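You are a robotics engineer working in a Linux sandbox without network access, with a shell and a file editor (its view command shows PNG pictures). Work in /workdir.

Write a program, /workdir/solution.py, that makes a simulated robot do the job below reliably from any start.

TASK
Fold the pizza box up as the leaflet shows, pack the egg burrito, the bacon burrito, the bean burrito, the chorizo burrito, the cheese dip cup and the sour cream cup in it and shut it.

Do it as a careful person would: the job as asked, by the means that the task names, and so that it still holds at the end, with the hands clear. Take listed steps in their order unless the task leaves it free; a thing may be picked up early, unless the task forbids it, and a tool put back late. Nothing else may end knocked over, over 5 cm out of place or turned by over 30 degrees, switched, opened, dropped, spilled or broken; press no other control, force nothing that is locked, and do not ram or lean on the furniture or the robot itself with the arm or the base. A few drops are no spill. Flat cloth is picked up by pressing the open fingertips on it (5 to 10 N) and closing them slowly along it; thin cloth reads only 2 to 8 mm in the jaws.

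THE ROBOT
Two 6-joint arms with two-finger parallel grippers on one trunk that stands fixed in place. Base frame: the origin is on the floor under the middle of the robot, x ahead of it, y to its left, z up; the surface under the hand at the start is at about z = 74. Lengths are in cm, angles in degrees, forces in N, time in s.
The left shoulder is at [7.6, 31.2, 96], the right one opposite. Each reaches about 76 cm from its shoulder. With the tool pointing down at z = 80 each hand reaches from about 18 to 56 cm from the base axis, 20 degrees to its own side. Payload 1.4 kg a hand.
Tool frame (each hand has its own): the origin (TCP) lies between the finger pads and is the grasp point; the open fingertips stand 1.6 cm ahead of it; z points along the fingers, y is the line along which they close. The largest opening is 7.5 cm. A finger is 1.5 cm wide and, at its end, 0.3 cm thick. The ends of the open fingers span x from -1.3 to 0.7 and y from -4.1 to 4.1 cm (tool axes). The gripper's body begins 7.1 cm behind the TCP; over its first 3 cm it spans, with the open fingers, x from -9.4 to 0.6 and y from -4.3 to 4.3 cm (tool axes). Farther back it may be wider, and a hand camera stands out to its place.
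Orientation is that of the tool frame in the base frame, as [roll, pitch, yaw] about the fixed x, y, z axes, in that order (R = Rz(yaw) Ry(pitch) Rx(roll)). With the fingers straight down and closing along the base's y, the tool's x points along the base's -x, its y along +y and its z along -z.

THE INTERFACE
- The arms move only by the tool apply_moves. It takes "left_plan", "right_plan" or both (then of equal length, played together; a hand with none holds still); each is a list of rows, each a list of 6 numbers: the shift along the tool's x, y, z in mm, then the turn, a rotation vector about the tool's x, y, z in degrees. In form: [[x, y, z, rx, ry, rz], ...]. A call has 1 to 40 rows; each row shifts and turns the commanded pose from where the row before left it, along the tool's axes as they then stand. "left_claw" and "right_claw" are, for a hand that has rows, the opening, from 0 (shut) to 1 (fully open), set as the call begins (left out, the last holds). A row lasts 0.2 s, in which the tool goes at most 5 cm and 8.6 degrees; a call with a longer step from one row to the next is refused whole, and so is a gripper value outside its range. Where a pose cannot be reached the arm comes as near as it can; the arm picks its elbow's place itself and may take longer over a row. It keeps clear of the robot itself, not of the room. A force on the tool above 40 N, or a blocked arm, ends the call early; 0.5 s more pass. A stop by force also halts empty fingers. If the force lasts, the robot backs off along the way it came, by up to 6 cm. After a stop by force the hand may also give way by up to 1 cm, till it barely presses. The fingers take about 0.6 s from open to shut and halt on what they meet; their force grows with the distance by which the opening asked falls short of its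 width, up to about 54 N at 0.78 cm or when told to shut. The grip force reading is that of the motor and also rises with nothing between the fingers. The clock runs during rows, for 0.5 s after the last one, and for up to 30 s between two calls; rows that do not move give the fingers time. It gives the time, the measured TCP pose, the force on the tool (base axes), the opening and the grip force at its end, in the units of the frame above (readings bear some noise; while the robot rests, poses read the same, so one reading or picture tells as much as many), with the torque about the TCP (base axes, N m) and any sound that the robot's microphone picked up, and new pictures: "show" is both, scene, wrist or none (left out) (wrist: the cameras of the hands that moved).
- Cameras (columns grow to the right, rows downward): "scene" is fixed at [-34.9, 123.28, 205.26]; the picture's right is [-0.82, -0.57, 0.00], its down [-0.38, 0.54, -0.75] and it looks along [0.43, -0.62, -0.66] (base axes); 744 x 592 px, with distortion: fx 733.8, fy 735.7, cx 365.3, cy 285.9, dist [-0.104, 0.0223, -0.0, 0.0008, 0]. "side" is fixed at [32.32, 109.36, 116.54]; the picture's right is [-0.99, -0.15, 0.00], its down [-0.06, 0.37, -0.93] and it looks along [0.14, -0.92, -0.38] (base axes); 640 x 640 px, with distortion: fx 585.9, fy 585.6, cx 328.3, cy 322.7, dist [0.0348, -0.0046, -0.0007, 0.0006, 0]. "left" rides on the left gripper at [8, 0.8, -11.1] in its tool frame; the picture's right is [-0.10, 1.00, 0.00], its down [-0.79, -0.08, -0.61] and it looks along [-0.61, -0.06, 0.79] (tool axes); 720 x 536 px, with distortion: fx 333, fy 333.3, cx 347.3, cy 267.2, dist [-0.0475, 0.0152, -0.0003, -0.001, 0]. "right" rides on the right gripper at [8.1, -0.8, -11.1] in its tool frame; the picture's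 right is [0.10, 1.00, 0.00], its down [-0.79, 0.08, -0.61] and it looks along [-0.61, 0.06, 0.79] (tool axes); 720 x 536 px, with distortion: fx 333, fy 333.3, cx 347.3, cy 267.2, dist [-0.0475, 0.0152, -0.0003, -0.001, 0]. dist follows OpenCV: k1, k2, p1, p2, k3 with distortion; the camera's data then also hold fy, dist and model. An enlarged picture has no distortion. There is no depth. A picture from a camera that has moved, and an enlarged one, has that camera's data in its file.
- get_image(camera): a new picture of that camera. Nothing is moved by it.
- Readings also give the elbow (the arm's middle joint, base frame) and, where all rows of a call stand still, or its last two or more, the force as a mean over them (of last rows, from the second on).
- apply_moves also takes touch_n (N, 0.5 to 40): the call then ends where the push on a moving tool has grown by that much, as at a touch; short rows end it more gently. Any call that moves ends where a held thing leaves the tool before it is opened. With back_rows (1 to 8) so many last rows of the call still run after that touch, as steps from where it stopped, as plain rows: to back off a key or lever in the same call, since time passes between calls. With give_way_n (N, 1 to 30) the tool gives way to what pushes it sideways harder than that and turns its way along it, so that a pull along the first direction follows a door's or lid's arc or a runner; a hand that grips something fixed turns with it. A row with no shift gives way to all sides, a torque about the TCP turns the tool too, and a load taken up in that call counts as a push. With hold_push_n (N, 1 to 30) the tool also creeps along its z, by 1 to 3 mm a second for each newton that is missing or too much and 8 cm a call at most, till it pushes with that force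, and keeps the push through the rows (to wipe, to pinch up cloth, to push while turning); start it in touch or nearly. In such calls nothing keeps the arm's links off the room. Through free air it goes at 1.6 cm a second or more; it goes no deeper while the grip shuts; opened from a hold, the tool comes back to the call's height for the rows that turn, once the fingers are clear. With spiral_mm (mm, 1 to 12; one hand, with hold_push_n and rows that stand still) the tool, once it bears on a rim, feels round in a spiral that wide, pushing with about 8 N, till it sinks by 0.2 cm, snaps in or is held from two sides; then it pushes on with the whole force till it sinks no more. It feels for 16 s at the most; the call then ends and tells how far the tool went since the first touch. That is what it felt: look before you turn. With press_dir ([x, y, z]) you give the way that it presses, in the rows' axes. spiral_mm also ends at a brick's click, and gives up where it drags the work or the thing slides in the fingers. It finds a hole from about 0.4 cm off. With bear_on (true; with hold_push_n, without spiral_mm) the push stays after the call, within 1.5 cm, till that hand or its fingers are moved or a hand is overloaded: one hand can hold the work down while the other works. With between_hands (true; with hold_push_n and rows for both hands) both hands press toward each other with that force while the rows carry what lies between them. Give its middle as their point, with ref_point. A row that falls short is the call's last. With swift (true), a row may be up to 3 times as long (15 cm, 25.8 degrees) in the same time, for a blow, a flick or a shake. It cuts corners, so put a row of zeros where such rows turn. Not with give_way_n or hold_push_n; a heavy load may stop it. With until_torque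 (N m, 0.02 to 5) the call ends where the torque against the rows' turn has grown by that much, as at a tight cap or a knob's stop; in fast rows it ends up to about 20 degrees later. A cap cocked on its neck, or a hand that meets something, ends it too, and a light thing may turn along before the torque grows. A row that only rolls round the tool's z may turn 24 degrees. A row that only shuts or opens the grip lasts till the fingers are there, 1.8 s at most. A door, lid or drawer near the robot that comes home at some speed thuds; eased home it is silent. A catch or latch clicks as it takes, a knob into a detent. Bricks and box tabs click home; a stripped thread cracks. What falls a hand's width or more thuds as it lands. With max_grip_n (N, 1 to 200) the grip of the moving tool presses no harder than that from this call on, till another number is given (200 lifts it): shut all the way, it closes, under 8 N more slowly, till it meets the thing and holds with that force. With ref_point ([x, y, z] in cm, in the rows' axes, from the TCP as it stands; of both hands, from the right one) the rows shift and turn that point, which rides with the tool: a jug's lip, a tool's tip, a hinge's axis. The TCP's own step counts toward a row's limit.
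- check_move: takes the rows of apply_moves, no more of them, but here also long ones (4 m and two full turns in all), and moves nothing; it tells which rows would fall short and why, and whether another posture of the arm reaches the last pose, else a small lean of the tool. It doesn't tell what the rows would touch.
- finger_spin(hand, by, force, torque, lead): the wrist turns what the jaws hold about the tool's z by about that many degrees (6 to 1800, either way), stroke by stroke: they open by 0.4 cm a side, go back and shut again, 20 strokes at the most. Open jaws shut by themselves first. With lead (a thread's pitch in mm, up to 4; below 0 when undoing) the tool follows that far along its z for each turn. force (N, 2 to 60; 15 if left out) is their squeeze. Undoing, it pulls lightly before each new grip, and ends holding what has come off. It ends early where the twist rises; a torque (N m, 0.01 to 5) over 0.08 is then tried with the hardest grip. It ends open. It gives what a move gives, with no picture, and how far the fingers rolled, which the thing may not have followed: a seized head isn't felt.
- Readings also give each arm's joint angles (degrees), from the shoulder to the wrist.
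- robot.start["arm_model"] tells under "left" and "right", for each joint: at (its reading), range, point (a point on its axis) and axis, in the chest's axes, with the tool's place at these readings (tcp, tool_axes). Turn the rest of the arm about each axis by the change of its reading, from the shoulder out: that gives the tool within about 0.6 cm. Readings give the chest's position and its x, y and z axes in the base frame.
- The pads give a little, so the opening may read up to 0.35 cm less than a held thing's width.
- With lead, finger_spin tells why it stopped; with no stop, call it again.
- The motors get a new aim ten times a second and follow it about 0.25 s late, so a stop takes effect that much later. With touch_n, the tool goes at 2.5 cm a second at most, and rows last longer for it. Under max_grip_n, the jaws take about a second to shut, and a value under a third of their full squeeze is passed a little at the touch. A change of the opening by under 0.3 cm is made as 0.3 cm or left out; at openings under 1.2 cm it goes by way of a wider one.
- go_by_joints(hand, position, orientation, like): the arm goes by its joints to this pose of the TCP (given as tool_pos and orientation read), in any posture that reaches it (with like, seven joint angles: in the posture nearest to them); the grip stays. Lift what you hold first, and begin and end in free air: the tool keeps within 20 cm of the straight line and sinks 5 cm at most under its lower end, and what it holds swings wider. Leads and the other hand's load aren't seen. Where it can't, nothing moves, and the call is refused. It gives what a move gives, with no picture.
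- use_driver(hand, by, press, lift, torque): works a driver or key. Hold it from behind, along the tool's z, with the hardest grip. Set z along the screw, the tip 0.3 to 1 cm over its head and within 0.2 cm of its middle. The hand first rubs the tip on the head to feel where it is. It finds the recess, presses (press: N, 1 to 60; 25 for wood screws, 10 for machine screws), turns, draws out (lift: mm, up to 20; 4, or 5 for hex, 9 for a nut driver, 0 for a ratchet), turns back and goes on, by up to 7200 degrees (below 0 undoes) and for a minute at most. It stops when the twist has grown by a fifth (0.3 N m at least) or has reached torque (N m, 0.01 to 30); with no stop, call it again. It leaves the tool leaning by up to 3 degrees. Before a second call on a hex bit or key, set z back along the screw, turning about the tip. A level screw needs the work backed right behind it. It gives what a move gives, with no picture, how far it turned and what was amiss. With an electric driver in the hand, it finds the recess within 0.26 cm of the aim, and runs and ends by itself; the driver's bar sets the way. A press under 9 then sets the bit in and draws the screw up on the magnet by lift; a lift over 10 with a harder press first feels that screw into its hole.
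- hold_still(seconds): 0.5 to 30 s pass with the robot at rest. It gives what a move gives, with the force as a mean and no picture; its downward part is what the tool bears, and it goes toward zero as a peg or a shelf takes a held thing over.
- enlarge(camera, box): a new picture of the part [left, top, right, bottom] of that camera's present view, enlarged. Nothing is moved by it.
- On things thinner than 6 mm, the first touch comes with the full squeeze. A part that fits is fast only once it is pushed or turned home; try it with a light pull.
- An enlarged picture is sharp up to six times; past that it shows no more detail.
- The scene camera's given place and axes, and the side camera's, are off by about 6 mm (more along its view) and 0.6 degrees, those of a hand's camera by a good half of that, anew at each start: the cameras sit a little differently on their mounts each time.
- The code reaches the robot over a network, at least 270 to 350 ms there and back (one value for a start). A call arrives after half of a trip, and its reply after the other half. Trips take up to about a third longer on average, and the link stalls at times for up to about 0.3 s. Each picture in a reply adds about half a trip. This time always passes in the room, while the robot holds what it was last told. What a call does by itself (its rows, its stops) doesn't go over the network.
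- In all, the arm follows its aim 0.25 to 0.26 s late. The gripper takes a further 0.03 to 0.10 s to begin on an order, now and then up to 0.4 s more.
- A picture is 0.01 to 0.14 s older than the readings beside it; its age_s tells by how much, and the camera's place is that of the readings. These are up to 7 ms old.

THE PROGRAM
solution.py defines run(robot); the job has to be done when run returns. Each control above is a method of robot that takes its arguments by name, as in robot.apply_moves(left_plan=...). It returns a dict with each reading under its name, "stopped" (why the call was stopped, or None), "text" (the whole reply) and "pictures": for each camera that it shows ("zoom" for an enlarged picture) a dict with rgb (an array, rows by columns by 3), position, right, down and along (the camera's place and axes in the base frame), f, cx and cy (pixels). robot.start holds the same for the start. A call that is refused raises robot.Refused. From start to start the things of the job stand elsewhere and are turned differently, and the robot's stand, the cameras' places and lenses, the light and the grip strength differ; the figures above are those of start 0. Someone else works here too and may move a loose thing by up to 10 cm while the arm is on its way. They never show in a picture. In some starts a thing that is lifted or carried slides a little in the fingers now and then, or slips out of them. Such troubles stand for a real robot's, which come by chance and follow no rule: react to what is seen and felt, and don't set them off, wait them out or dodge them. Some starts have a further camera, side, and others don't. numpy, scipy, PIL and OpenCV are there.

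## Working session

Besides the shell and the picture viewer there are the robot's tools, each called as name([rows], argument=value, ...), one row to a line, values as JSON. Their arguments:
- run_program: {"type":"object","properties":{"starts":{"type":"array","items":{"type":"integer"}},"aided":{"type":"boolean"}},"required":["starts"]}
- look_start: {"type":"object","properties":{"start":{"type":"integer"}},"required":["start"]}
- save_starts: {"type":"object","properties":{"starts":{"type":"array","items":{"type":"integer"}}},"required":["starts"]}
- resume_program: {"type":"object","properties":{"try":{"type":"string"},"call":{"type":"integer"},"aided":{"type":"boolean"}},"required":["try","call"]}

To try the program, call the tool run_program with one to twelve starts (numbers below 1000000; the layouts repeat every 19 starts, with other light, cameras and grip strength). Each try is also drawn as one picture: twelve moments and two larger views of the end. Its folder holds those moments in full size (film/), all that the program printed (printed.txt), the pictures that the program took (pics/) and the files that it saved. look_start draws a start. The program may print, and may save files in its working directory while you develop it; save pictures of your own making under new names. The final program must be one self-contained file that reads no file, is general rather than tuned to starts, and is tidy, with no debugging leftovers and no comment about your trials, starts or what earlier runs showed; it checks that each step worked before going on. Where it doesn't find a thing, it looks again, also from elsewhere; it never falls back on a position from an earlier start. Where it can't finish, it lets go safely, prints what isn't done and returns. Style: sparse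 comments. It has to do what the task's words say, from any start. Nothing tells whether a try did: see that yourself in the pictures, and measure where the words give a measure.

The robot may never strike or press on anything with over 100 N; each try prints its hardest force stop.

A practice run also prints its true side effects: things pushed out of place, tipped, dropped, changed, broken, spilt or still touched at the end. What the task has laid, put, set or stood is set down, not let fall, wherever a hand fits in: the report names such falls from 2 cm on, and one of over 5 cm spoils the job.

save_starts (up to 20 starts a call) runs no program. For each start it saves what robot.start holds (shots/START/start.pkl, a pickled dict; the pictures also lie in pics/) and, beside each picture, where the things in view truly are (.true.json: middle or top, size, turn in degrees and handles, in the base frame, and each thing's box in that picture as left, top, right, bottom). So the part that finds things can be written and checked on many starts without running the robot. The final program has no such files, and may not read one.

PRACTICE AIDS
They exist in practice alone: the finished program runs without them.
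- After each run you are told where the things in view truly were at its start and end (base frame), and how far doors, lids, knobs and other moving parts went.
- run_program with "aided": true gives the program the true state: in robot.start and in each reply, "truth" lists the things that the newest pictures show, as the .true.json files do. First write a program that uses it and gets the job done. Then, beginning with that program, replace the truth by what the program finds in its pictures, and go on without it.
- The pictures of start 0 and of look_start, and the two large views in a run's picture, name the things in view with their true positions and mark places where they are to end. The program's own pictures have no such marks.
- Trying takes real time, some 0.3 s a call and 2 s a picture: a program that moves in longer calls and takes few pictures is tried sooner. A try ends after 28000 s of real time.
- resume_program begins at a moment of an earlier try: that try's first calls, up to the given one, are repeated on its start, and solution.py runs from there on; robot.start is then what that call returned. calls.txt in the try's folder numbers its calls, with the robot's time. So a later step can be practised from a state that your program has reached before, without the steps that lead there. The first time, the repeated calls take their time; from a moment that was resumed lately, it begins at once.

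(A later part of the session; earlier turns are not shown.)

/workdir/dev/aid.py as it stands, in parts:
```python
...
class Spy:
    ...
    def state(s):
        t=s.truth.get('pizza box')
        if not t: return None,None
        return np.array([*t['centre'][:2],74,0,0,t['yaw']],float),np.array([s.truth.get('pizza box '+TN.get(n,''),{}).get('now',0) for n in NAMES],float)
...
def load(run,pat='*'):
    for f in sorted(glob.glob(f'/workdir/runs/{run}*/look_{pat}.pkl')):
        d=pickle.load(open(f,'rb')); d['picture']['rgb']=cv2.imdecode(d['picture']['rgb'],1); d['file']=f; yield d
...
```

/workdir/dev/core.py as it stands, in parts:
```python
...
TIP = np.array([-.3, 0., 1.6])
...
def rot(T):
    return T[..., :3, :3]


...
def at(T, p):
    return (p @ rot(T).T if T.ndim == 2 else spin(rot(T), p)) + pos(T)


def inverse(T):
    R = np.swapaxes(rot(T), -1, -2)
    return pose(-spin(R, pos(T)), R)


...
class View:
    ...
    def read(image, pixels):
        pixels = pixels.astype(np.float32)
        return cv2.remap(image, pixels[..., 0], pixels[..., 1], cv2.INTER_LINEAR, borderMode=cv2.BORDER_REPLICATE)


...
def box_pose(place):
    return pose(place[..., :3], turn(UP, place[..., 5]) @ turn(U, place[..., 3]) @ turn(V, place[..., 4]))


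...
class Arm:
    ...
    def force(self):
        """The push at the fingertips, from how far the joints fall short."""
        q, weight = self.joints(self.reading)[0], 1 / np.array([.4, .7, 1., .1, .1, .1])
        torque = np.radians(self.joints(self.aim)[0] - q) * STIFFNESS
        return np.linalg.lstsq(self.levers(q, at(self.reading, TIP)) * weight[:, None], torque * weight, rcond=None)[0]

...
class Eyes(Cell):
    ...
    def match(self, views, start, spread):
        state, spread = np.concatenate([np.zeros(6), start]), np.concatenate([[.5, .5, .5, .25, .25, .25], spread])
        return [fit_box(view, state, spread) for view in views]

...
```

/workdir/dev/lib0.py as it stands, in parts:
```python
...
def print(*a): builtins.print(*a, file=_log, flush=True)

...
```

```bash
cd /workdir; cat dev/data.py | head -60; cat > /tmp/w3.py <<'EOF'
import sys,re,glob,pickle
sys.path.insert(0,'/workdir/dev')
from core import *
import numpy as np
np.set_printoptions(suppress=True,precision=2,linewidth=200)
def states(d):
    S={}; fh=open(d+'/state.pkl','rb')
    try:
        while 1: t,n,s=pickle.load(fh); S[n]=s
    except EOFError: pass
    return S
def fingers(arm,B,s):
    T=B@arm.pose; out=[]
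    for y in (-1,1):
        c=[at(T,np.array([x,y*arm.opening/2,1.6])) for x in (.4,-1.)]
        out.append(min(c,key=lambda p:p[2]))
    out.sort(key=lambda p:-s*p[0]); return out
for spec in sys.argv[1:]:
    run,n0=spec.split('#'); r,st=run.split(':'); d=f'/workdir/runs/0{r}_start{st}'; S=states(d)
    L=open(d+'/log.txt').read().split('\n'); i=[k for k,l in enumerate(L) if l.startswith(f'STEP raising the side walls #{n0} ')][0]
    print('==',spec); B=None
    for l in L[i+1:]:
        if l.startswith('STEP'): break
        m=re.match(r'#(\d+) (catch_edge|wedge)\S* ([lr])',l)
        if m:
            s=S[int(m.group(1))]; arm=s['left' if m.group(3)=='l' else 'right']
            if B is None: B=inverse(box_pose(s['place'])); sg=np.sign(at(B@arm.pose,TIP)[0])
            o,i_=fingers(arm,B,sg)
            print(f"  {m.group(2)[:5]} out {sg*o[0]:.2f} z{o[2]:.2f}  in {sg*i_[0]:.2f} z{i_[2]:.2f} v{o[1]:.1f} w={arm.opening:.2f} g={arm.grip:.0f} tw={arm.twist} F={np.round(rot(B)@arm.force(),1)}")
EOF
python3 /tmp/w3.py 83:28#246 83:35#171 83:19#213 83:37#113 | cut -c1-150
```

```text
"""recorded views with truth"""
import sys,glob,pickle,copy; sys.path.insert(0,'/workdir/dev')
from viz import *
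import core
def states(run):
    S=[]; fh=open(f'/workdir/runs/{run}/state.pkl','rb')
    try:
        while 1: S.append(pickle.load(fh))
    except EOFError: return S
def last_state(run): return states(run)[-1]
def views_of(run,lo=0,hi=9999,hide=True):
    leaf=last_state(run)[2]['leaflet']
    fs=sorted(glob.glob(f'/workdir/runs/{run}/look_*.pkl')); last=None
    for f in fs[::-1]:
        last=pickle.load(open(f,'rb'))
        if 'arms' in last: break
    for f in fs:
        if not lo<=int(f[-8:-4])<=hi: continue
        d=pickle.load(open(f,'rb'))
        if 'arms' not in d: continue
        d['picture']['rgb']=cv2.imdecode(d['picture']['rgb'],1)
        for a,b in zip(d['arms'],last['arms']): a.offsets,a.shift,a.white=b.offsets,b.shift,b.white
        arm=[a for a in d['arms'] if a.name==d['camera']][0]
        v=View(d['picture'],arm)
        for e in d['arms']: v.hide(*e.balls(e.joints(e.pose)[0],e.opening))
        if leaf is not None and hide: v.hide(at(leaf[0],LEAFLET_BALLS),np.full(len(LEAFLET_BALLS),2.4))
        d['bgr']=np.ascontiguousarray(d['picture']['rgb'][...,::-1]); d['all']=last['items']
        yield v,d
== 83:28#246
  catch out 16.78 z1.01  in 10.45 z2.34 v-3.7 w=6.47 g=0 tw=[-0.08  0.01 -0.02] F=[-0.3 -0.2  1.1]
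  catch out 16.79 z0.22  in 10.49 z1.54 v-3.8 w=6.44 g=0 tw=[-0.52  0.    0.01] F=[  2.8   2.3 -11.2]
  catch out 13.61 z0.82  in 7.36 z2.47 v-3.8 w=6.47 g=0 tw=[-0.07  0.01  0.06] F=[ 1.8  1.3 -5.6]
  catch out 14.04 z0.25  in 7.62 z0.71 v-4.3 w=6.44 g=0 tw=[-0.71 -0.15  0.15] F=[  1.2  -0.5 -21.8]
  catch out 13.94 z0.24  in 7.51 z0.54 v-4.3 w=6.44 g=0 tw=[-0.6  -0.11  0.23] F=[  1.1  -0.5 -21. ]
  catch out 13.91 z0.23  in 7.48 z0.44 v-4.3 w=6.44 g=0 tw=[-0.58 -0.07  0.31] F=[  0.9  -0.7 -20.7]
  catch out 13.90 z0.23  in 7.46 z0.32 v-4.3 w=6.44 g=0 tw=[-0.56 -0.1   0.24] F=[  0.9  -0.7 -20.1]
  catch out 13.86 z0.29  in 7.42 z0.28 v-4.3 w=6.44 g=0 tw=[-0.01 -0.08  0.21] F=[  0.9  -0.7 -20.3]
  wedge out 13.37 z0.28  in 7.85 z0.29 v-4.3 w=5.53 g=4 tw=[ 0.01 -0.07  0.11] F=[  0.9  -0.8 -20.3]
  wedge out 8.90 z0.26  in 8.90 z0.26 v-4.5 w=0.00 g=45 tw=[-0.02 -0.01  0.06] F=[  0.3  -1.  -15.7]
  wedge out 16.52 z0.36  in 9.35 z0.18 v-4.8 w=7.17 g=0 tw=[ 0.49 -0.07 -0.31] F=[ -2.   -1.7 -17.1]
  wedge out 15.46 z0.18  in 9.90 z0.18 v-4.8 w=5.56 g=6 tw=[ 0.51 -0.08 -0.24] F=[ -3.6  -2.2 -15.6]
  wedge out 11.15 z0.50  in 11.15 z0.50 v-4.8 w=0.00 g=17 tw=[-0.01 -0.02 -0.03] F=[-0.7 -0.7 -5.8]
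  wedge out 10.83 z0.31  in 10.83 z0.31 v-4.9 w=0.00 g=16 tw=[-0.01 -0.03  0.03] F=[ 0.8  0.1 -9. ]
  wedge out 10.98 z1.18  in 10.98 z1.18 v-5.0 w=0.00 g=17 tw=[-0.1   0.01 -0.05] F=[-0.  -0.3 -0.1]
== 83:35#171
  catch out 16.86 z1.05  in 10.51 z2.37 v7.2 w=6.49 g=0 tw=[ 0.06 -0.01  0.04] F=[-0.   0.1  0.2]
  catch out 16.86 z0.09  in 10.50 z1.40 v7.3 w=6.49 g=0 tw=[ 0.46  0.1  -0.12] F=[  3.   -3.1 -10.6]
  catch out 13.83 z0.53  in 7.56 z2.20 v7.4 w=6.49 g=0 tw=[ 0.03 -0.01 -0.05] F=[ 1.8 -1.4 -5.1]
  catch out 14.38 z-0.04  in 7.94 z0.40 v7.8 w=6.46 g=0 tw=[ 0.74 -0.02 -0.3 ] F=[  2.1   0.2 -21.8]
  catch out 14.38 z-0.05  in 7.90 z0.24 v7.8 w=6.49 g=0 tw=[ 0.6   0.02 -0.33] F=[  2.    0.4 -21.3]
  catch out 14.30 z0.01  in 7.82 z0.24 v7.8 w=6.49 g=0 tw=[ 0.65  0.03 -0.36] F=[  1.9   0.4 -21.2]
  catch out 14.25 z0.02  in 7.76 z0.10 v7.7 w=6.49 g=0 tw=[ 0.59 -0.05 -0.35] F=[  1.9   0.5 -20.8]
  catch out 14.23 z0.07  in 7.74 z0.04 v7.7 w=6.49 g=0 tw=[ 0.61 -0.02 -0.35] F=[  1.9   0.6 -20.4]
  catch out 14.18 z0.06  in 7.70 z-0.02 v7.7 w=6.49 g=0 tw=[-0.03 -0.01 -0.26] F=[  1.7   0.7 -20.3]
  wedge out 14.05 z0.07  in 7.80 z-0.02 v7.7 w=6.26 g=5 tw=[ 0.03 -0.04 -0.2 ] F=[  1.8   0.7 -20.3]
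  wedge out 8.83 z0.12  in 8.83 z0.12 v7.9 w=0.00 g=27 tw=[ 0.05 -0.    0.01] F=[ -0.    0.6 -15.7]
  wedge out 16.51 z0.28  in 9.38 z-0.03 v8.2 w=7.14 g=0 tw=[-0.45 -0.04  0.35] F=[ -1.1   1.3 -17.5]
  wedge out 16.00 z0.09  in 10.19 z-0.07 v8.3 w=5.81 g=3 tw=[-0.12 -0.11  0.16] F=[ -2.4   2.1 -16.9]
  wedge out 15.68 z0.06  in 10.68 z0.01 v8.3 w=5.00 g=0 tw=[ 0.35 -0.09 -0.16] F=[ -2.3   1.8 -15.9]
  wedge out 11.62 z0.42  in 11.57 z0.37 v8.6 w=0.07 g=0 tw=[-0.02  0.01  0.  ] F=[-1.5  0.7 -7.6]
  wedge out 11.27 z0.23  in 11.24 z0.21 v8.6 w=0.03 g=0 tw=[ 0.03  0.04 -0.01] F=[ 0.6 -0.2 -9.8]
  wedge out 11.57 z0.62  in 11.57 z0.62 v8.9 w=0.00 g=44 tw=[ 0.05 -0.02  0.03] F=[-0.   0.2  0.4]
== 83:19#213
  catch out 16.73 z1.17  in 10.38 z2.48 v-0.2 w=6.49 g=0 tw=[-0.03  0.05 -0.03] F=[0.1 0.1 0.1]
  catch out 16.80 z0.15  in 10.47 z1.46 v-0.1 w=6.46 g=0 tw=[-0.34  0.1   0.03] F=[ 2.   1.6 -8. ]
  catch out 14.16 z0.27  in 7.86 z1.81 v-0.4 w=6.49 g=0 tw=[-0.05  0.    0.04] F=[ 1.5  0.9 -3.1]
  catch out 14.39 z-0.08  in 7.94 z0.34 v-0.6 w=6.46 g=0 tw=[-0.66  0.06  0.22] F=[  1.7   1.  -22.3]
  catch out 14.39 z-0.07  in 7.94 z0.26 v-0.6 w=6.46 g=0 tw=[-0.63  0.06  0.22] F=[  1.7   0.9 -22.2]
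  catch out 14.38 z-0.07  in 7.93 z0.15 v-0.5 w=6.46 g=0 tw=[-0.59  0.08  0.2 ] F=[  1.6   0.8 -21.8]
  catch out 14.36 z-0.07  in 7.90 z0.10 v-0.6 w=6.46 g=0 tw=[0.25 0.04 0.1 ] F=[  1.6   0.8 -21.5]
  wedge out 14.27 z-0.06  in 7.96 z0.11 v-0.6 w=6.32 g=10 tw=[0.32 0.06 0.11] F=[  1.6   0.8 -21.7]
  wedge out 12.23 z1.83  in 8.22 z0.22 v-0.7 w=4.32 g=0 tw=[ 0.38  0.08 -0.08] F=[  0.9   1.4 -19.3]
  wedge out 15.97 z0.02  in 8.83 z0.14 v-0.7 w=7.14 g=0 tw=[ 0.2   0.08 -0.27] F=[ -1.6   0.1 -19.2]
  wedge out 15.26 z-0.10  in 9.68 z-0.03 v-0.9 w=5.58 g=13 tw=[ 0.62 -0.02 -0.38] F=[ -2.4   0.2 -19.4]
  wedge out 13.19 z3.73  in 9.38 z0.49 v-0.7 w=5.00 g=14 tw=[ 0.42  0.05 -0.17] F=[ -1.6   0.8 -11.1]
  wedge out 15.61 z0.30  in 9.46 z0.20 v-2.1 w=6.15 g=0 tw=[ 0.46  0.1  -0.14] F=[ -0.5   1.6 -23.3]
  wedge out 15.07 z0.10  in 10.28 z0.22 v-2.2 w=4.79 g=18 tw=[ 0.63  0.09 -0.24] F=[ -2.7   0.4 -20.3]
  wedge out 12.90 z3.80  in 9.70 z1.11 v-2.1 w=4.18 g=17 tw=[ 0.36  0.26 -0.18] F=[ -1.9   1.7 -12.8]
  wedge out 15.55 z0.17  in 9.40 z0.18 v-3.1 w=6.15 g=0 tw=[ 0.54  0.17 -0.17] F=[ -0.8   1.4 -21.9]
  wedge out 15.00 z0.01  in 10.24 z0.16 v-3.3 w=4.76 g=18 tw=[ 0.62  0.1  -0.3 ] F=[ -2.9   0.5 -19.9]
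  wedge out 12.72 z3.69  in 9.61 z1.09 v-3.1 w=4.05 g=21 tw=[ 0.43  0.18 -0.22] F=[ -2.    1.4 -12.9]
  wedge out 15.48 z0.22  in 9.22 z0.23 v-3.6 w=6.26 g=0 tw=[ 0.42  0.1  -0.22] F=[ -0.7   1.  -21.7]
  wedge out 14.73 z0.05  in 9.98 z0.21 v-3.7 w=4.76 g=15 tw=[ 0.43 -0.07 -0.35] F=[ -2.9   0.5 -19.8]
  wedge out 11.92 z3.68  in 9.56 z1.69 v-3.6 w=3.09 g=19 tw=[ 0.3  0.  -0.4] F=[ -2.7   1.8 -14.4]
  wedge out 9.32 z0.62  in 9.14 z0.46 v-3.8 w=0.24 g=34 tw=[ 0.02 -0.08 -0.06] F=[ -0.5   1.2 -11.5]
  wedge out 9.16 z0.85  in 8.92 z0.87 v-3.6 w=0.24 g=33 tw=[-0.08  0.09  0.06] F=[-0.3 -0.6 -0.6]
== 83:37#113
  catch out 16.69 z1.13  in 10.33 z2.47 v0.1 w=6.50 g=0 tw=[0.05 0.   0.04] F=[-0.1  0.1  0.3]
  catch out 16.73 z0.47  in 10.40 z1.83 v-0.1 w=6.47 g=0 tw=[0.39 0.07 0.02] F=[ 1.6 -0.5 -7.5]
  catch out 13.88 z0.79  in 7.58 z2.36 v0.1 w=6.50 g=1 tw=[ 0.06 -0.02 -0.06] F=[ 1.3 -0.3 -3.5]
  catch out 14.06 z0.26  in 7.61 z0.70 v0.3 w=6.47 g=0 tw=[ 0.69  0.1  -0.11] F=[  1.7   0.2 -21.7]
  catch out 14.03 z0.27  in 7.57 z0.57 v0.3 w=6.47 g=0 tw=[ 0.71  0.08 -0.08] F=[  1.7   0.2 -21.3]
  catch out 13.99 z0.28  in 7.52 z0.52 v0.3 w=6.47 g=0 tw=[ 0.43  0.02 -0.04] F=[  1.7   0.1 -21.3]
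  catch out 13.98 z0.28  in 7.51 z0.52 v0.3 w=6.47 g=0 tw=[ 0.47  0.02 -0.06] F=[  1.6   0.2 -21.6]
  catch out 13.97 z0.29  in 7.51 z0.51 v0.3 w=6.47 g=0 tw=[ 0.13  0.06 -0.03] F=[  1.6   0.3 -21.8]
  catch out 13.97 z0.29  in 7.50 z0.49 v0.3 w=6.47 g=0 tw=[-0.5  -0.04 -0.03] F=[  1.6   0.2 -21.7]
  wedge out 13.91 z0.29  in 7.64 z0.51 v0.3 w=6.27 g=5 tw=[-0.33 -0.03 -0.03] F=[  1.8   0.2 -21.9]
  wedge out 13.10 z2.74  in 8.27 z0.62 v0.5 w=5.28 g=10 tw=[-0.45  0.13 -0.04] F=[  1.2  -0.4 -17.9]
  wedge out 15.98 z0.62  in 8.78 z0.59 v0.3 w=7.20 g=0 tw=[-0.56  0.05  0.09] F=[ -0.7   0.7 -19.7]
  wedge out 14.57 z0.32  in 8.93 z0.50 v0.3 w=5.64 g=1 tw=[-0.6   0.03  0.07] F=[ -2.7   0.5 -20.6]
  wedge out 14.34 z0.32  in 9.22 z0.52 v0.3 w=5.12 g=14 tw=[-0.31  0.09  0.1 ] F=[ -2.1   0.1 -19.8]
  wedge out 12.65 z4.11  in 8.84 z0.81 v0.6 w=5.04 g=14 tw=[-0.45 -0.01  0.13] F=[ -1.6  -1.2 -11.3]
  wedge out 14.97 z0.75  in 8.86 z0.62 v0.4 w=6.11 g=0 tw=[-0.49  0.02  0.07] F=[  0.2   0.9 -20.2]
  wedge out 14.35 z0.49  in 9.38 z0.57 v0.3 w=4.97 g=19 tw=[-0.49 -0.12  0.1 ] F=[ -2.5   0.6 -20.9]
  wedge out 12.48 z4.11  in 9.12 z1.19 v0.6 w=4.45 g=22 tw=[-0.47  0.05  0.12] F=[ -2.6  -0.8 -12.5]
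  wedge out 14.93 z0.66  in 8.73 z0.59 v0.3 w=6.21 g=0 tw=[-0.48  0.1   0.09] F=[ -0.   1. -20.]
  wedge out 14.02 z0.42  in 9.26 z0.52 v0.3 w=4.76 g=20 tw=[-0.61 -0.18  0.22] F=[ -2.7   0.5 -20.6]
  wedge out 11.14 z4.12  in 9.12 z2.36 v0.8 w=2.68 g=20 tw=[-0.43  0.07  0.09] F=[ -3.9  -1.5 -15.2]
  wedge out 9.18 z1.12  in 9.02 z0.98 v0.9 w=0.21 g=52 tw=[-0.01 -0.11 -0.05] F=[  0.4  -0.5 -10.6]
  wedge out 9.42 z1.36  in 9.21 z1.37 v1.4 w=0.21 g=52 tw=[ 0.06 -0.02 -0.11] F=[ 0.  -0.1 -1.9]
```

```bash
cd /workdir; python3 /tmp/w3.py 83:19#110 83:28#147 80:4#132 80:5#118 83:19#145 83:30#115 83:33#85 83:34#101 | cut -c1-110 | awk '/^==/{n=0;print;next} /catch/{c++; last=$0; if(n++>=1&&n<=3)print; next} /wedge/{if(last!=""){print last; last=""; w=0} if(w++<6)print}'
```

```text
== 83:19#110
  catch out 16.65 z-0.04  in 10.33 z1.29 v-6.4 w=6.46 g=0 tw=[-0.27  0.03  0.03] F=[-0.3  0.4 -3.8]
  catch out 15.51 z0.08  in 9.13 z1.27 v-7.7 w=6.49 g=0 tw=[-0.16 -0.   -0.04] F=[-3.8 -0.1 -2.9]
  catch out 14.26 z-0.57  in 7.78 z-0.16 v-6.7 w=6.49 g=0 tw=[ 0.06  0.04 -0.17] F=[ -2.1   0.2 -21.7]
  wedge out 14.15 z-0.59  in 7.84 z-0.18 v-6.7 w=6.32 g=8 tw=[ 0.46 -0.02 -0.14] F=[ -2.1   0.2 -21.4]
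  wedge out 12.18 z1.60  in 8.26 z0.04 v-6.8 w=4.22 g=0 tw=[0.11 0.06 0.02] F=[ -1.5  -0.9 -11.8]
  wedge out 15.62 z-0.35  in 8.46 z-0.02 v-7.1 w=7.17 g=0 tw=[-0.13  0.06  0.14] F=[  1.7   0.7 -18.2]
  wedge out 14.92 z-0.26  in 8.77 z-0.06 v-7.1 w=6.15 g=14 tw=[ 0.62 -0.03  0.02] F=[  1.7   0.2 -20.5]
  wedge out 14.69 z-0.37  in 9.57 z-0.10 v-7.2 w=5.13 g=9 tw=[ 0.54 -0.05  0.05] F=[  1.    0.1 -20.4]
  wedge out 11.69 z2.23  in 9.12 z0.16 v-7.5 w=3.30 g=0 tw=[0.03 0.03 0.08] F=[  1.6  -0.1 -10.6]
== 83:28#147
  catch out 16.56 z-0.12  in 10.23 z1.25 v-7.0 w=6.47 g=0 tw=[-0.21 -0.04  0.07] F=[-0.2  0.1 -3.6]
  catch out 15.03 z-0.07  in 8.65 z1.22 v-7.0 w=6.51 g=1 tw=[-0.24 -0.04 -0.  ] F=[-3.4 -0.1 -3.1]
  catch out 14.69 z-0.56  in 8.24 z-0.19 v-7.2 w=6.47 g=0 tw=[ 0.28 -0.1  -0.21] F=[ -2.8   0.  -22.5]
  wedge out 14.50 z-0.45  in 8.91 z-0.20 v-7.3 w=5.60 g=8 tw=[ 0.39 -0.09 -0.01] F=[ -3.3   0.  -22.8]
  wedge out 12.28 z1.32  in 8.89 z-0.08 v-7.8 w=3.67 g=0 tw=[-0.03  0.01  0.05] F=[ -1.6   0.1 -12.6]
  wedge out 16.18 z-0.40  in 9.02 z-0.05 v-7.6 w=7.17 g=0 tw=[-0.6  -0.    0.23] F=[  1.3  -0.1 -18.4]
  wedge out 14.92 z-0.24  in 9.53 z-0.10 v-7.6 w=5.39 g=0 tw=[ 0.59 -0.08  0.11] F=[  0.9  -0.  -21.5]
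  wedge out 11.38 z2.05  in 8.99 z0.10 v-8.0 w=3.08 g=0 tw=[0.08 0.06 0.01] F=[  3.9   1.2 -13.3]
  wedge out 8.74 z-0.23  in 8.74 z-0.23 v-8.4 w=0.00 g=41 tw=[-0.03  0.   -0.03] F=[-3.6 -1.3 -5.4]
== 80:4#132
  catch out 16.74 z0.08  in 10.44 z1.41 v-3.3 w=6.44 g=0 tw=[-0.2  -0.16  0.07] F=[-0.   0.4 -3.5]
  catch out 15.56 z0.11  in 9.20 z1.27 v-3.3 w=6.47 g=2 tw=[-0.27  0.   -0.02] F=[-4.2 -0.5 -2.7]
  catch out 13.66 z-0.57  in 7.23 z-0.16 v-3.7 w=6.44 g=0 tw=[-0.01 -0.14 -0.25] F=[ -1.8   0.4 -21. ]
  wedge out 13.60 z-0.56  in 7.35 z-0.18 v-3.8 w=6.26 g=7 tw=[ 0.26 -0.15 -0.18] F=[ -1.8   0.4 -20.9]
  wedge out 10.91 z1.53  in 7.46 z0.15 v-3.8 w=3.72 g=0 tw=[ 0.21  0.01 -0.08] F=[ -0.7  -0.6 -12. ]
  wedge out 14.68 z-0.34  in 7.48 z-0.01 v-4.3 w=7.21 g=0 tw=[-0.39 -0.13  0.18] F=[  1.8   1.4 -18.2]
  wedge out 13.89 z-0.10  in 7.87 z0.02 v-4.3 w=6.02 g=10 tw=[ 0.61 -0.06  0.21] F=[  1.8   0.8 -19.9]
  wedge out 13.65 z-0.34  in 8.54 z-0.11 v-4.5 w=5.11 g=5 tw=[ 0.46 -0.13  0.14] F=[  1.1   0.7 -19.9]
  wedge out 9.56 z1.27  in 8.35 z0.32 v-5.5 w=1.54 g=0 tw=[ 0.02 -0.01  0.05] F=[  3.8   2.2 -12.2]
== 80:5#118
  catch out 16.54 z0.07  in 10.18 z1.43 v-3.6 w=6.51 g=0 tw=[-0.25  0.03  0.07] F=[-0.4  0.3 -4.1]
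  catch out 15.49 z0.05  in 9.06 z1.22 v-3.5 w=6.54 g=1 tw=[-0.29 -0.02 -0.05] F=[-4.3 -0.2 -2.6]
  catch out 13.64 z-0.37  in 7.14 z0.02 v-4.2 w=6.51 g=0 tw=[ 0.   -0.06 -0.12] F=[ -3.5  -0.3 -22.7]
  wedge out 13.57 z-0.37  in 7.22 z-0.01 v-4.3 w=6.36 g=5 tw=[ 0.51 -0.16 -0.15] F=[ -3.7  -0.3 -22.7]
  wedge out 11.26 z1.42  in 7.69 z0.01 v-4.3 w=3.84 g=0 tw=[-0.04  0.05 -0.01] F=[ -2.4  -1.5 -10.8]
  wedge out 13.91 z0.02  in 6.79 z0.46 v-4.1 w=7.14 g=0 tw=[0.06 0.03 0.02] F=[0. 0. 0.]
  wedge out 13.26 z-0.22  in 7.14 z0.01 v-4.4 w=6.12 g=14 tw=[ 0.55 -0.06  0.01] F=[  0.5  -0.3 -21.1]
  wedge out 13.26 z-0.20  in 8.11 z0.04 v-4.7 w=5.16 g=8 tw=[ 0.47 -0.11  0.17] F=[ -0.3  -0.4 -21. ]
  wedge out 9.61 z1.15  in 8.20 z0.03 v-5.6 w=1.80 g=0 tw=[-0.55  0.58  0.29] F=[-3.7 -1.7 -4.2]
== 83:19#145
  catch out 16.61 z-0.02  in 10.32 z1.29 v-7.0 w=6.43 g=0 tw=[-0.21 -0.03  0.04] F=[-0.3  0.2 -3.9]
  catch out 15.53 z0.06  in 9.18 z1.23 v-6.7 w=6.46 g=1 tw=[-0.2  -0.01  0.03] F=[-3.8 -0.5 -2.7]
  catch out 13.34 z-0.53  in 6.92 z-0.17 v-7.3 w=6.43 g=0 tw=[ 0.64  0.03 -0.1 ] F=[ -2.2  -0.4 -21.9]
  wedge out 13.27 z-0.53  in 7.13 z-0.15 v-7.3 w=6.15 g=9 tw=[ 0.38  0.07 -0.04] F=[ -2.1  -0.3 -21.9]
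  wedge out 12.07 z1.86  in 7.37 z-0.05 v-7.3 w=5.07 g=12 tw=[ 0.4   0.07 -0.05] F=[ -2.1  -1.1 -11.7]
  wedge out 14.67 z-0.35  in 7.47 z0.02 v-7.7 w=7.21 g=0 tw=[-0.47  0.08  0.18] F=[  1.9   0.3 -18.3]
  wedge out 13.74 z-0.18  in 8.06 z-0.01 v-7.7 w=5.68 g=0 tw=[ 0.64  0.07 -0.01] F=[  1.8  -0.2 -20.6]
  wedge out 13.25 z-0.38  in 8.36 z-0.02 v-7.8 w=4.90 g=4 tw=[-0.05  0.1   0.05] F=[  1.5  -0.4 -20.7]
  wedge out 11.51 z3.42  in 8.04 z0.47 v-7.5 w=4.56 g=13 tw=[ 0.35  0.   -0.03] F=[  2.3  -0.5 -12.3]
== 83:30#115
  catch out 16.57 z-0.04  in 10.22 z1.32 v-3.7 w=6.49 g=0 tw=[-0.2  -0.06 -0.04] F=[-0.4  0.7 -4.1]
  catch out 15.54 z0.03  in 9.13 z1.21 v-3.7 w=6.52 g=1 tw=[-0.17 -0.04 -0.02] F=[-4.  -0.2 -2.8]
  catch out 14.42 z-0.51  in 7.96 z-0.11 v-4.1 w=6.48 g=0 tw=[ 0.51 -0.04 -0.21] F=[ -2.8  -0.3 -23.2]
  wedge out 14.37 z-0.52  in 8.04 z-0.12 v-4.1 w=6.34 g=10 tw=[-0.02  0.04 -0.08] F=[ -2.9  -0.3 -23.1]
  wedge out 12.86 z1.75  in 8.35 z-0.03 v-4.0 w=4.85 g=0 tw=[ 0.13 -0.04 -0.02] F=[ -1.5  -1.4 -12.2]
  wedge out 15.21 z-0.32  in 8.11 z0.14 v-4.2 w=7.12 g=0 tw=[-0.78  0.02  0.08] F=[  1.5   0.6 -19.6]
  wedge out 14.49 z-0.16  in 8.84 z0.01 v-4.4 w=5.65 g=12 tw=[ 0.5  -0.12  0.15] F=[  1.2   0.2 -21.6]
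  wedge out 14.35 z-0.36  in 9.31 z-0.01 v-4.4 w=5.05 g=1 tw=[-0.3  -0.02  0.15] F=[  0.8  -0.2 -21.4]
  wedge out 12.68 z3.37  in 9.20 z0.45 v-4.4 w=4.54 g=12 tw=[0.16 0.11 0.06] F=[  1.4  -0.4 -11.1]
== 83:33#85
  catch out 16.78 z0.26  in 10.47 z1.62 v6.9 w=6.46 g=0 tw=[ 0.25  0.09 -0.03] F=[ 1.2 -1.8 -5.9]
  catch out 13.68 z0.34  in 7.41 z1.89 v7.4 w=6.46 g=0 tw=[ 0.07 -0.03 -0.07] F=[ 1.2 -0.9 -3.3]
  catch out 14.08 z-0.43  in 7.62 z-0.29 v8.1 w=6.46 g=0 tw=[ 0.06  0.08 -0.21] F=[  2.5  -0.1 -21.2]
  wedge out 14.03 z-0.44  in 7.69 z-0.30 v8.2 w=6.34 g=9 tw=[-0.12  0.03 -0.14] F=[  2.6  -0.1 -21.3]
  wedge out 11.39 z1.31  in 8.17 z0.04 v8.0 w=3.46 g=0 tw=[-0.01 -0.04  0.02] F=[  1.    0.9 -16.7]
  wedge out 15.84 z-0.24  in 8.70 z-0.13 v8.4 w=7.14 g=0 tw=[0.12 0.03 0.26] F=[ -0.5   0.7 -17.8]
  wedge out 15.29 z-0.32  in 9.66 z-0.24 v8.5 w=5.63 g=8 tw=[-0.27 -0.08  0.35] F=[ -1.1   1.6 -18.7]
  wedge out 15.30 z-0.28  in 10.29 z-0.14 v8.5 w=5.02 g=1 tw=[0.2  0.01 0.01] F=[ -1.1   1.7 -18.2]
  wedge out 10.94 z0.28  in 10.94 z0.28 v8.6 w=0.00 g=31 tw=[ 0.04 -0.07 -0.06] F=[-2.   1.3 -8.2]
== 83:34#101
  catch out 16.86 z0.39  in 10.47 z1.72 v-0.0 w=6.53 g=0 tw=[ 0.26  0.08 -0.05] F=[ 0.7 -1.4 -5. ]
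  catch out 13.89 z0.48  in 7.52 z2.02 v0.0 w=6.55 g=0 tw=[ 0.08 -0.07 -0.08] F=[ 1.2 -0.3 -2.7]
  catch out 14.00 z-0.30  in 7.46 z-0.09 v0.7 w=6.54 g=0 tw=[ 0.06  0.11 -0.14] F=[  2.   -0.9 -22.4]
  wedge out 13.93 z-0.26  in 7.56 z-0.06 v0.6 w=6.38 g=8 tw=[-0.14  0.04 -0.15] F=[  2.1  -0.9 -22.5]
  wedge out 10.84 z1.28  in 7.76 z0.12 v0.4 w=3.29 g=0 tw=[-0.2   0.08  0.09] F=[  0.5  -0.1 -17.7]
  wedge out 15.46 z-0.01  in 8.25 z0.12 v0.5 w=7.21 g=0 tw=[-0.43  0.13  0.09] F=[ -1.1  -0.9 -17.7]
  wedge out 14.63 z-0.22  in 8.53 z-0.11 v0.8 w=6.10 g=11 tw=[-0.62 -0.    0.4 ] F=[ -1.5  -0.6 -20. ]
  wedge out 14.38 z-0.17  in 9.30 z-0.04 v0.9 w=5.08 g=2 tw=[-0.34  0.14  0.24] F=[ -0.9  -0.4 -19.9]
  wedge out 10.52 z0.89  in 10.05 z0.50 v0.7 w=0.61 g=0 tw=[ 0.06 -0.01 -0.01] F=[-1.2  1.2 -8.4]
```

```bash
cd /workdir; for s in 22 26 32 33 36 19; do dev/lg 083_start$s 0:999 'roll_over|lock_front|TXT.*(click|stop)|STEP lock' 'travel|press|lift_off|choose' | sed -e 's/roll_over \[\[[^]]*\]/R/' -e 's/<lock_front//' -e 's/<<lambda>//' | awk '/STEP lock/{c++} c>=2 && c<=3' | cut -c1-130 | head -22; echo; done
```

```text
STEP locking the front wall #286 t=770 cpu=111
#293 R t0 front=94 top=55 inner=21] r tip=[-6. -9.5 6.2] F=[-3.1 0.9 -11.8] w=6.56 g=0
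#295 R t0 front=94 top=55 inner=26] r tip=[-6.2 -9.1 6.1] F=[-4.7 -2.1 -17.7] w=5.58 g=2
#297 R t0 front=93 top=55 inner=29] r tip=[-6.2 -8.8 6. ] F=[-5. -4.7 -18.5] w=4.56 g=4
#299 R t0 front=52 top=30 inner=13] r tip=[-6.6 -19.8 7.2] F=[0.9 -0.3 1.6] w=4.49 g=0
#303 R t0 front=91 top=32 inner=75] r tip=[-6. -9.8 5. ] F=[-3.3 -0.5 -11.8] w=6.60 g=0
#305 R t0 front=89 top=35 inner=88] r tip=[-6.2 -9.7 4.3] F=[-2.8 -3. -11.5] w=5.64 g=2
#307 R t0 front=88 top=39 inner=94] r tip=[-6.2 -9.8 4. ] F=[-2.2 -4.3 -10.4] w=4.56 g=3
#308 lock_front r tip=[-6.4 -9.3 3.6] F=[-0.6 -2. -3.8] w=2.31 g=19
#309 lock_front r tip=[-6.4 -9.9 3.6] F=[-0.3 -0.6 -3.2] w=0.82 g=44
#310 lock_front r tip=[-6.5 -9.8 3.4] F=[-5. -0.3 -13. ] w=0.82 g=45
#311 lock_front r tip=[-6.7 -9.9 3.3] F=[-8.1 -0.1 -18.8] w=0.82 g=44
 TXT 312 ['stopped in row 5 (right hand): the force on the tool passed its limit at 40 N (the readings are from after the stop); t
STEP locking the front wall #325 t=865 cpu=118
#332 R t0 front=90 top=35 inner=73] r tip=[-6.1 -9.3 4.8] F=[-3.3 -2.9 -12.7] w=6.63 g=2
#334 R t0 front=89 top=34 inner=74] r tip=[-6. -9. 4.8] F=[-3.5 -4.6 -13.8] w=5.64 g=3
#336 R t0 front=89 top=24 inner=86] r tip=[-6. -8.9 4.9] F=[-3.4 -5.3 -14.1] w=4.69 g=14
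#337 lock_front r tip=[-6.2 -8.6 5.1] F=[-3.7 -2.8 -11.3] w=4.52 g=22
#338 lock_front r tip=[-6.1 -8.8 5.1] F=[-3.8 -2.4 -11.5] w=3.88 g=59
#339 lock_front r tip=[-6.2 -8.8 4.9] F=[-8.1 -1.2 -20.8] w=3.77 g=59
#340 lock_front r tip=[-6.5 -8.9 4.8] F=[-11. -0.5 -26. ] w=3.64 g=59
#341 lock_front r tip=[-6.6 -9. 4.6] F=[-14. 0.1 -30.5] w=3.54 g=59

STEP locking the front wall #336 t=863 cpu=116
#344 R t0 nbe=-5 front=94 top=57 inner=19] r tip=[-6. -9.7 6.2] F=[-4. 1. -12.2] w=6.55 g=0
#346 R t0 nbe=-5 front=93 top=57 inner=24] r tip=[-6.1 -9.3 6.1] F=[-5.9 -2.2 -17.9] w=5.60 g=2
#348 R t0 nbe=-5 front=93 top=57 inner=29] r tip=[-6.2 -8.9 6. ] F=[-6.3 -4.9 -18.4] w=4.55 g=3
#350 R t0 nbe=-5 front=52 top=31 inner=12] r tip=[-6.4 -20. 7.5] F=[0.3 -0. 0.2] w=4.50 g=0
#354 R t0 nbe=-5 front=91 top=34 inner=74] r tip=[-5.9 -10.1 5. ] F=[-4. -0.2 -12.2] w=6.60 g=0
#356 R t0 nbe=-5 front=89 top=39 inner=87] r tip=[-6. -10.2 4.3] F=[-3.9 -2.3 -11.8] w=5.62 g=1
#358 R t0 nbe=-5 front=88 top=42 inner=93] r tip=[-6. -10.1 3.9] F=[-3.5 -3.9 -10.6] w=4.55 g=2
#359 lock_front r tip=[-6.1 -9.8 3.6] F=[-1.9 -1.2 -4.9] w=2.05 g=21
#360 lock_front r tip=[-6.1 -10.3 3.6] F=[-1.3 0. -4.1] w=0.82 g=36
#361 lock_front r tip=[-6.2 -10.2 3.5] F=[-6.6 0.2 -14.3] w=0.82 g=36
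#362 lock_front r tip=[-6.3 -10.3 3.4] F=[-10.3 0.2 -20.1] w=0.85 g=37
#363 lock_front r tip=[-6.6 -10.5 3.1] F=[-13. 0.2 -24.3] w=0.85 g=37
 TXT 364 ['stopped in row 1 (right hand): the force on the tool passed its limit at 40 N (the readings are from after the stop); t
STEP locking the front wall #378 t=971 cpu=123
#385 R t0 front=89 top=35 inner=72] r tip=[-6.2 -9.2 4.6] F=[-3. -3.5 -11.4] w=6.62 g=2
#387 R t0 front=88 top=35 inner=74] r tip=[-6.2 -9. 4.7] F=[-3.2 -5. -12.5] w=5.67 g=2
#389 R t0 front=88 top=24 inner=86] r tip=[-6.1 -8.9 4.7] F=[-3.7 -5.8 -13.2] w=4.75 g=15
#390 lock_front r tip=[-6.3 -8.6 4.9] F=[-4.1 -3.3 -10.6] w=4.58 g=22
#391 lock_front r tip=[-6.3 -8.7 4.8] F=[-3.6 -3. -9.9] w=4.15 g=52
#392 lock_front r tip=[-6.3 -8.8 4.7] F=[-8.1 -1.8 -19. ] w=4.08 g=52
#393 lock_front r tip=[-6.6 -9. 4.5] F=[-11.3 -1.3 -23.9] w=3.95 g=52

STEP locking the front wall #343 t=846 cpu=109
#350 R t0 front=97 top=54 inner=14] r tip=[-6.1 -10. 6.4] F=[-3.5 1.6 -12.6] w=6.59 g=0
#352 R t0 front=97 top=56 inner=14] r tip=[-6.3 -9.5 6.4] F=[-5.9 -1.9 -18.7] w=5.62 g=1
#354 R t0 front=96 top=60 inner=14] r tip=[-6.3 -9.2 6.4] F=[-6.1 -4.4 -19.4] w=4.59 g=3
#356 R t0 front=54 top=32] r tip=[-6.1 -20.1 8. ] F=[-1.4 0.3 -2.2] w=4.54 g=0
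STEP locking the front wall #368 t=914 cpu=118
#387 R t0 front=92 top=41 inner=50] r tip=[-6. -9.6 5.8] F=[-4.2 0.2 -13.4] w=6.62 g=1
#389 R t0 front=92 top=38 inner=60] r tip=[-6. -9.4 5.6] F=[-4.7 -2.6 -16.1] w=5.64 g=2
#391 R t0 front=87 top=53 inner=77] r tip=[-6. -9.2 5.2] F=[-4.6 -4.7 -15.4] w=4.62 g=3
#393 R t0 front=45 top=32 inner=42] r tip=[-6.2 -20.1 7.5] F=[0.2 -0.2 0.4] w=4.56 g=0
#397 R t0 front=91 top=30 inner=84] r tip=[-6. -9.9 4.7] F=[-3.3 -1.2 -11.6] w=6.67 g=1
#399 R t0 front=88 top=37 inner=91] r tip=[-6.1 -10. 4.2] F=[-2.8 -2.9 -10.9] w=5.59 g=1
#401 R t0 front=88 top=41 inner=96] r tip=[-6.1 -10. 3.9] F=[-2.5 -4. -9.9] w=4.54 g=2
#402 lock_front r tip=[-6.1 -9.6 3.7] F=[-1.3 -1.2 -4.4] w=2.02 g=21
#403 lock_front r tip=[-6.2 -10.1 3.7] F=[-1.1 -0.2 -3.9] w=0.84 g=30
#404 lock_front r tip=[-6.2 -10. 3.5] F=[-6.3 0.1 -14.4] w=0.84 g=30
#405 lock_front r tip=[-6.4 -10.1 3.3] F=[-9.8 0.2 -20.6] w=0.84 g=30
#406 lock_front r tip=[-6.6 -10.2 3.1] F=[-12.5 0.4 -25. ] w=0.84 g=30
 TXT 407 ['stopped in row 1 (right hand): the force on the tool passed its limit at 40 N (the readings are from after the stop); t

STEP locking the front wall #348 t=902 cpu=119
#356 R t0 nbe=-5 front=96 top=56 inner=16] r tip=[-6.1 -9.9 6.2] F=[-3.6 1.8 -12.3] w=6.59 g=0
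#358 R t0 nbe=-5 front=95 top=57 inner=18] r tip=[-6.2 -9.5 6.2] F=[-5.6 -1.1 -18.5] w=5.60 g=1
#360 R t0 nbe=-5 front=95 top=58 inner=19] r tip=[-6.2 -9.2 6.1] F=[-5.6 -3.5 -18.9] w=4.54 g=2
#362 R t0 nbe=-5 front=54 top=32 inner=7] r tip=[-6.6 -20. 7.4] F=[0.6 -0.6 1.1] w=4.51 g=0
#366 R t0 nbe=-5 front=91 top=32 inner=64] r tip=[-5.9 -9.8 5.3] F=[-4.5 0.3 -13.9] w=6.62 g=1
#368 R t0 nbe=-5 front=90 top=34 inner=86] r tip=[-5.9 -9.9 4.4] F=[-3.6 -2.3 -12.3] w=5.66 g=1
#370 R t0 nbe=-5 front=88 top=39 inner=92] r tip=[-6. -10. 4.1] F=[-3. -3.6 -11.2] w=4.58 g=2
#371 lock_front r tip=[-6.2 -9.6 3.6] F=[-1.1 -1.4 -4.2] w=2.24 g=21
#372 lock_front r tip=[-6.3 -10.1 3.6] F=[-0.8 -0.1 -3.7] w=0.83 g=31
#373 lock_front r tip=[-6.2 -10.1 3.4] F=[-5.8 0.5 -13.8] w=0.83 g=30
#374 lock_front r tip=[-6.5 -10.2 3.3] F=[-8.9 1. -19.7] w=0.83 g=30
#375 lock_front r tip=[-6.6 -10.2 3. ] F=[-11.7 1.2 -24.2] w=0.86 g=30
#376 set_grip r tip=[-6.6 -10. 2.4] F=[-11. 0.6 -22.1] w=2.02 g=0
#377 lock_front r tip=[-6.3 -10.2 2.8] F=[0.3 -0.3 -0. ] w=0.90 g=22
#378 lock_front r tip=[-6.4 -10.2 2.8] F=[0.3 -0.3 0. ] w=0.90 g=22
#379 lock_front r tip=[-6.4 -10.1 2.5] F=[-4.6 0.2 -10.3] w=0.90 g=22
#380 lock_front r tip=[-6.4 -10.1 2.4] F=[-7.9 0.5 -16.3] w=0.90 g=22
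#381 lock_front r tip=[-6.8 -10.2 2. ] F=[-11.4 0.8 -22.4] w=0.90 g=22
 TXT 382 ['heard: click, click']
#382 set_grip r tip=[-6.8 -10.6 1.9] F=[-11.8 1.2 -22.5] w=1.95 g=0

STEP locking the front wall #411 t=1059 cpu=137
#418 R t0 front=94 top=56 inner=16] r tip=[-6. -9.8 6.4] F=[-2.5 2.2 -12.3] w=6.59 g=0
#420 R t0 front=94 top=57 inner=20] r tip=[-6.2 -9.5 6.3] F=[-4.1 -0.7 -18.2] w=5.62 g=2
#422 R t0 front=94 top=58 inner=22] r tip=[-6.2 -9.1 6.2] F=[-4. -3.2 -18.5] w=4.56 g=3
#424 R t0 front=53 top=32 inner=9] r tip=[-6.5 -20.1 7.6] F=[1.1 -0.2 0.4] w=4.52 g=0
#428 R t0 front=91 top=35 inner=63] r tip=[-6. -9.7 5.4] F=[-2.7 0.1 -12.8] w=6.63 g=1
#430 R t0 front=89 top=37 inner=83] r tip=[-6. -9.8 4.4] F=[-2.3 -2.2 -11.4] w=5.66 g=2
#432 R t0 front=88 top=40 inner=91] r tip=[-6. -9.9 4. ] F=[-2.4 -3.6 -10.9] w=4.52 g=3
#433 lock_front r tip=[-6.1 -9.6 3.7] F=[-0.9 -1. -4.7] w=2.22 g=21
#434 lock_front r tip=[-6.1 -10.1 3.7] F=[-1.1 -0. -4.9] w=0.90 g=21
#435 lock_front r tip=[-6.1 -10.1 3.5] F=[-5. 0.8 -13.7] w=0.86 g=18
#436 lock_front r tip=[-6.4 -10.2 3.2] F=[-7.7 1.1 -19. ] w=0.90 g=20
#437 lock_front r tip=[-6.6 -10.2 2.8] F=[-10. 1.1 -22.6] w=0.90 g=20
 TXT 438 ['heard: click, click']
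#438 set_grip r tip=[-6.7 -10.5 2.5] F=[-10.2 1.3 -22.1] w=1.99 g=0
 TXT 687 ['stopped in row 6 (right hand): the held thing left the tool; the commanded pose is now the measured one']
 TXT 727 ['stopped in row 5 (right hand): the held thing left the tool; the commanded pose is now the measured one']

STEP locking the front wall #378 t=969 cpu=112
#385 R t0 nbe=-5 front=94 top=58 inner=17] r tip=[-6.1 -10.1 6. ] F=[-3.2 2.3 -11.9] w=6.60 g=0
#387 R t0 nbe=-5 front=93 top=59 inner=21] r tip=[-6.2 -9.8 5.9] F=[-4.8 -0.4 -18.2] w=5.61 g=1
#389 R t0 nbe=-5 front=93 top=60 inner=22] r tip=[-6.2 -9.4 5.8] F=[-4.9 -3.1 -18.6] w=4.56 g=3
#391 R t0 nbe=-5 front=52 top=33 inner=9] r tip=[-6.5 -20.5 7.3] F=[0.9 -0. 1.3] w=4.52 g=0
#395 R t0 nbe=-5 front=91 top=36 inner=74] r tip=[-6. -9.9 4.5] F=[-3.3 -0.2 -10.8] w=6.63 g=0
#397 R t0 nbe=-5 front=88 top=40 inner=86] r tip=[-6.2 -10. 3.9] F=[-2.3 -2.3 -10.1] w=5.64 g=1
#399 R t0 nbe=-5 front=88 top=43 inner=93] r tip=[-6.1 -10. 3.6] F=[-1.8 -3.7 -9. ] w=4.49 g=2
#400 lock_front r tip=[-6.3 -9.8 3.3] F=[-0.9 -1.2 -3.1] w=1.97 g=20
#401 lock_front r tip=[-6.3 -10.2 3.3] F=[-0.5 -0.2 -2.5] w=0.85 g=23
#402 lock_front r tip=[-6.3 -10.1 3. ] F=[-5.2 0.6 -12.7] w=0.85 g=23
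#403 lock_front r tip=[-6.6 -10.2 2.8] F=[-7.9 1. -18.1] w=0.85 g=23
#404 lock_front r tip=[-6.8 -10.2 2.5] F=[-10.4 1.2 -22.2] w=0.88 g=24
#405 set_grip r tip=[-6.8 -10.6 2.3] F=[-11. 1.6 -22.3] w=1.94 g=0
#406 lock_front r tip=[-6.5 -10.2 2.8] F=[0.3 -0.5 -0.6] w=0.88 g=32
#407 lock_front r tip=[-6.5 -10.2 2.8] F=[0.3 -0.5 -0.6] w=0.88 g=33
#408 lock_front r tip=[-6.5 -10.1 2.4] F=[-4.2 0.2 -10.2] w=0.88 g=32
#409 lock_front r tip=[-6.7 -10.2 2.3] F=[-7.4 0.7 -16.1] w=0.88 g=32
#410 lock_front r tip=[-6.9 -10.3 2. ] F=[-10.9 1.1 -22.4] w=0.88 g=33
 TXT 411 ['heard: click, click']
#411 set_grip r tip=[-7. -10.7 1.8] F=[-10.9 1.5 -21.9] w=1.94 g=0
```

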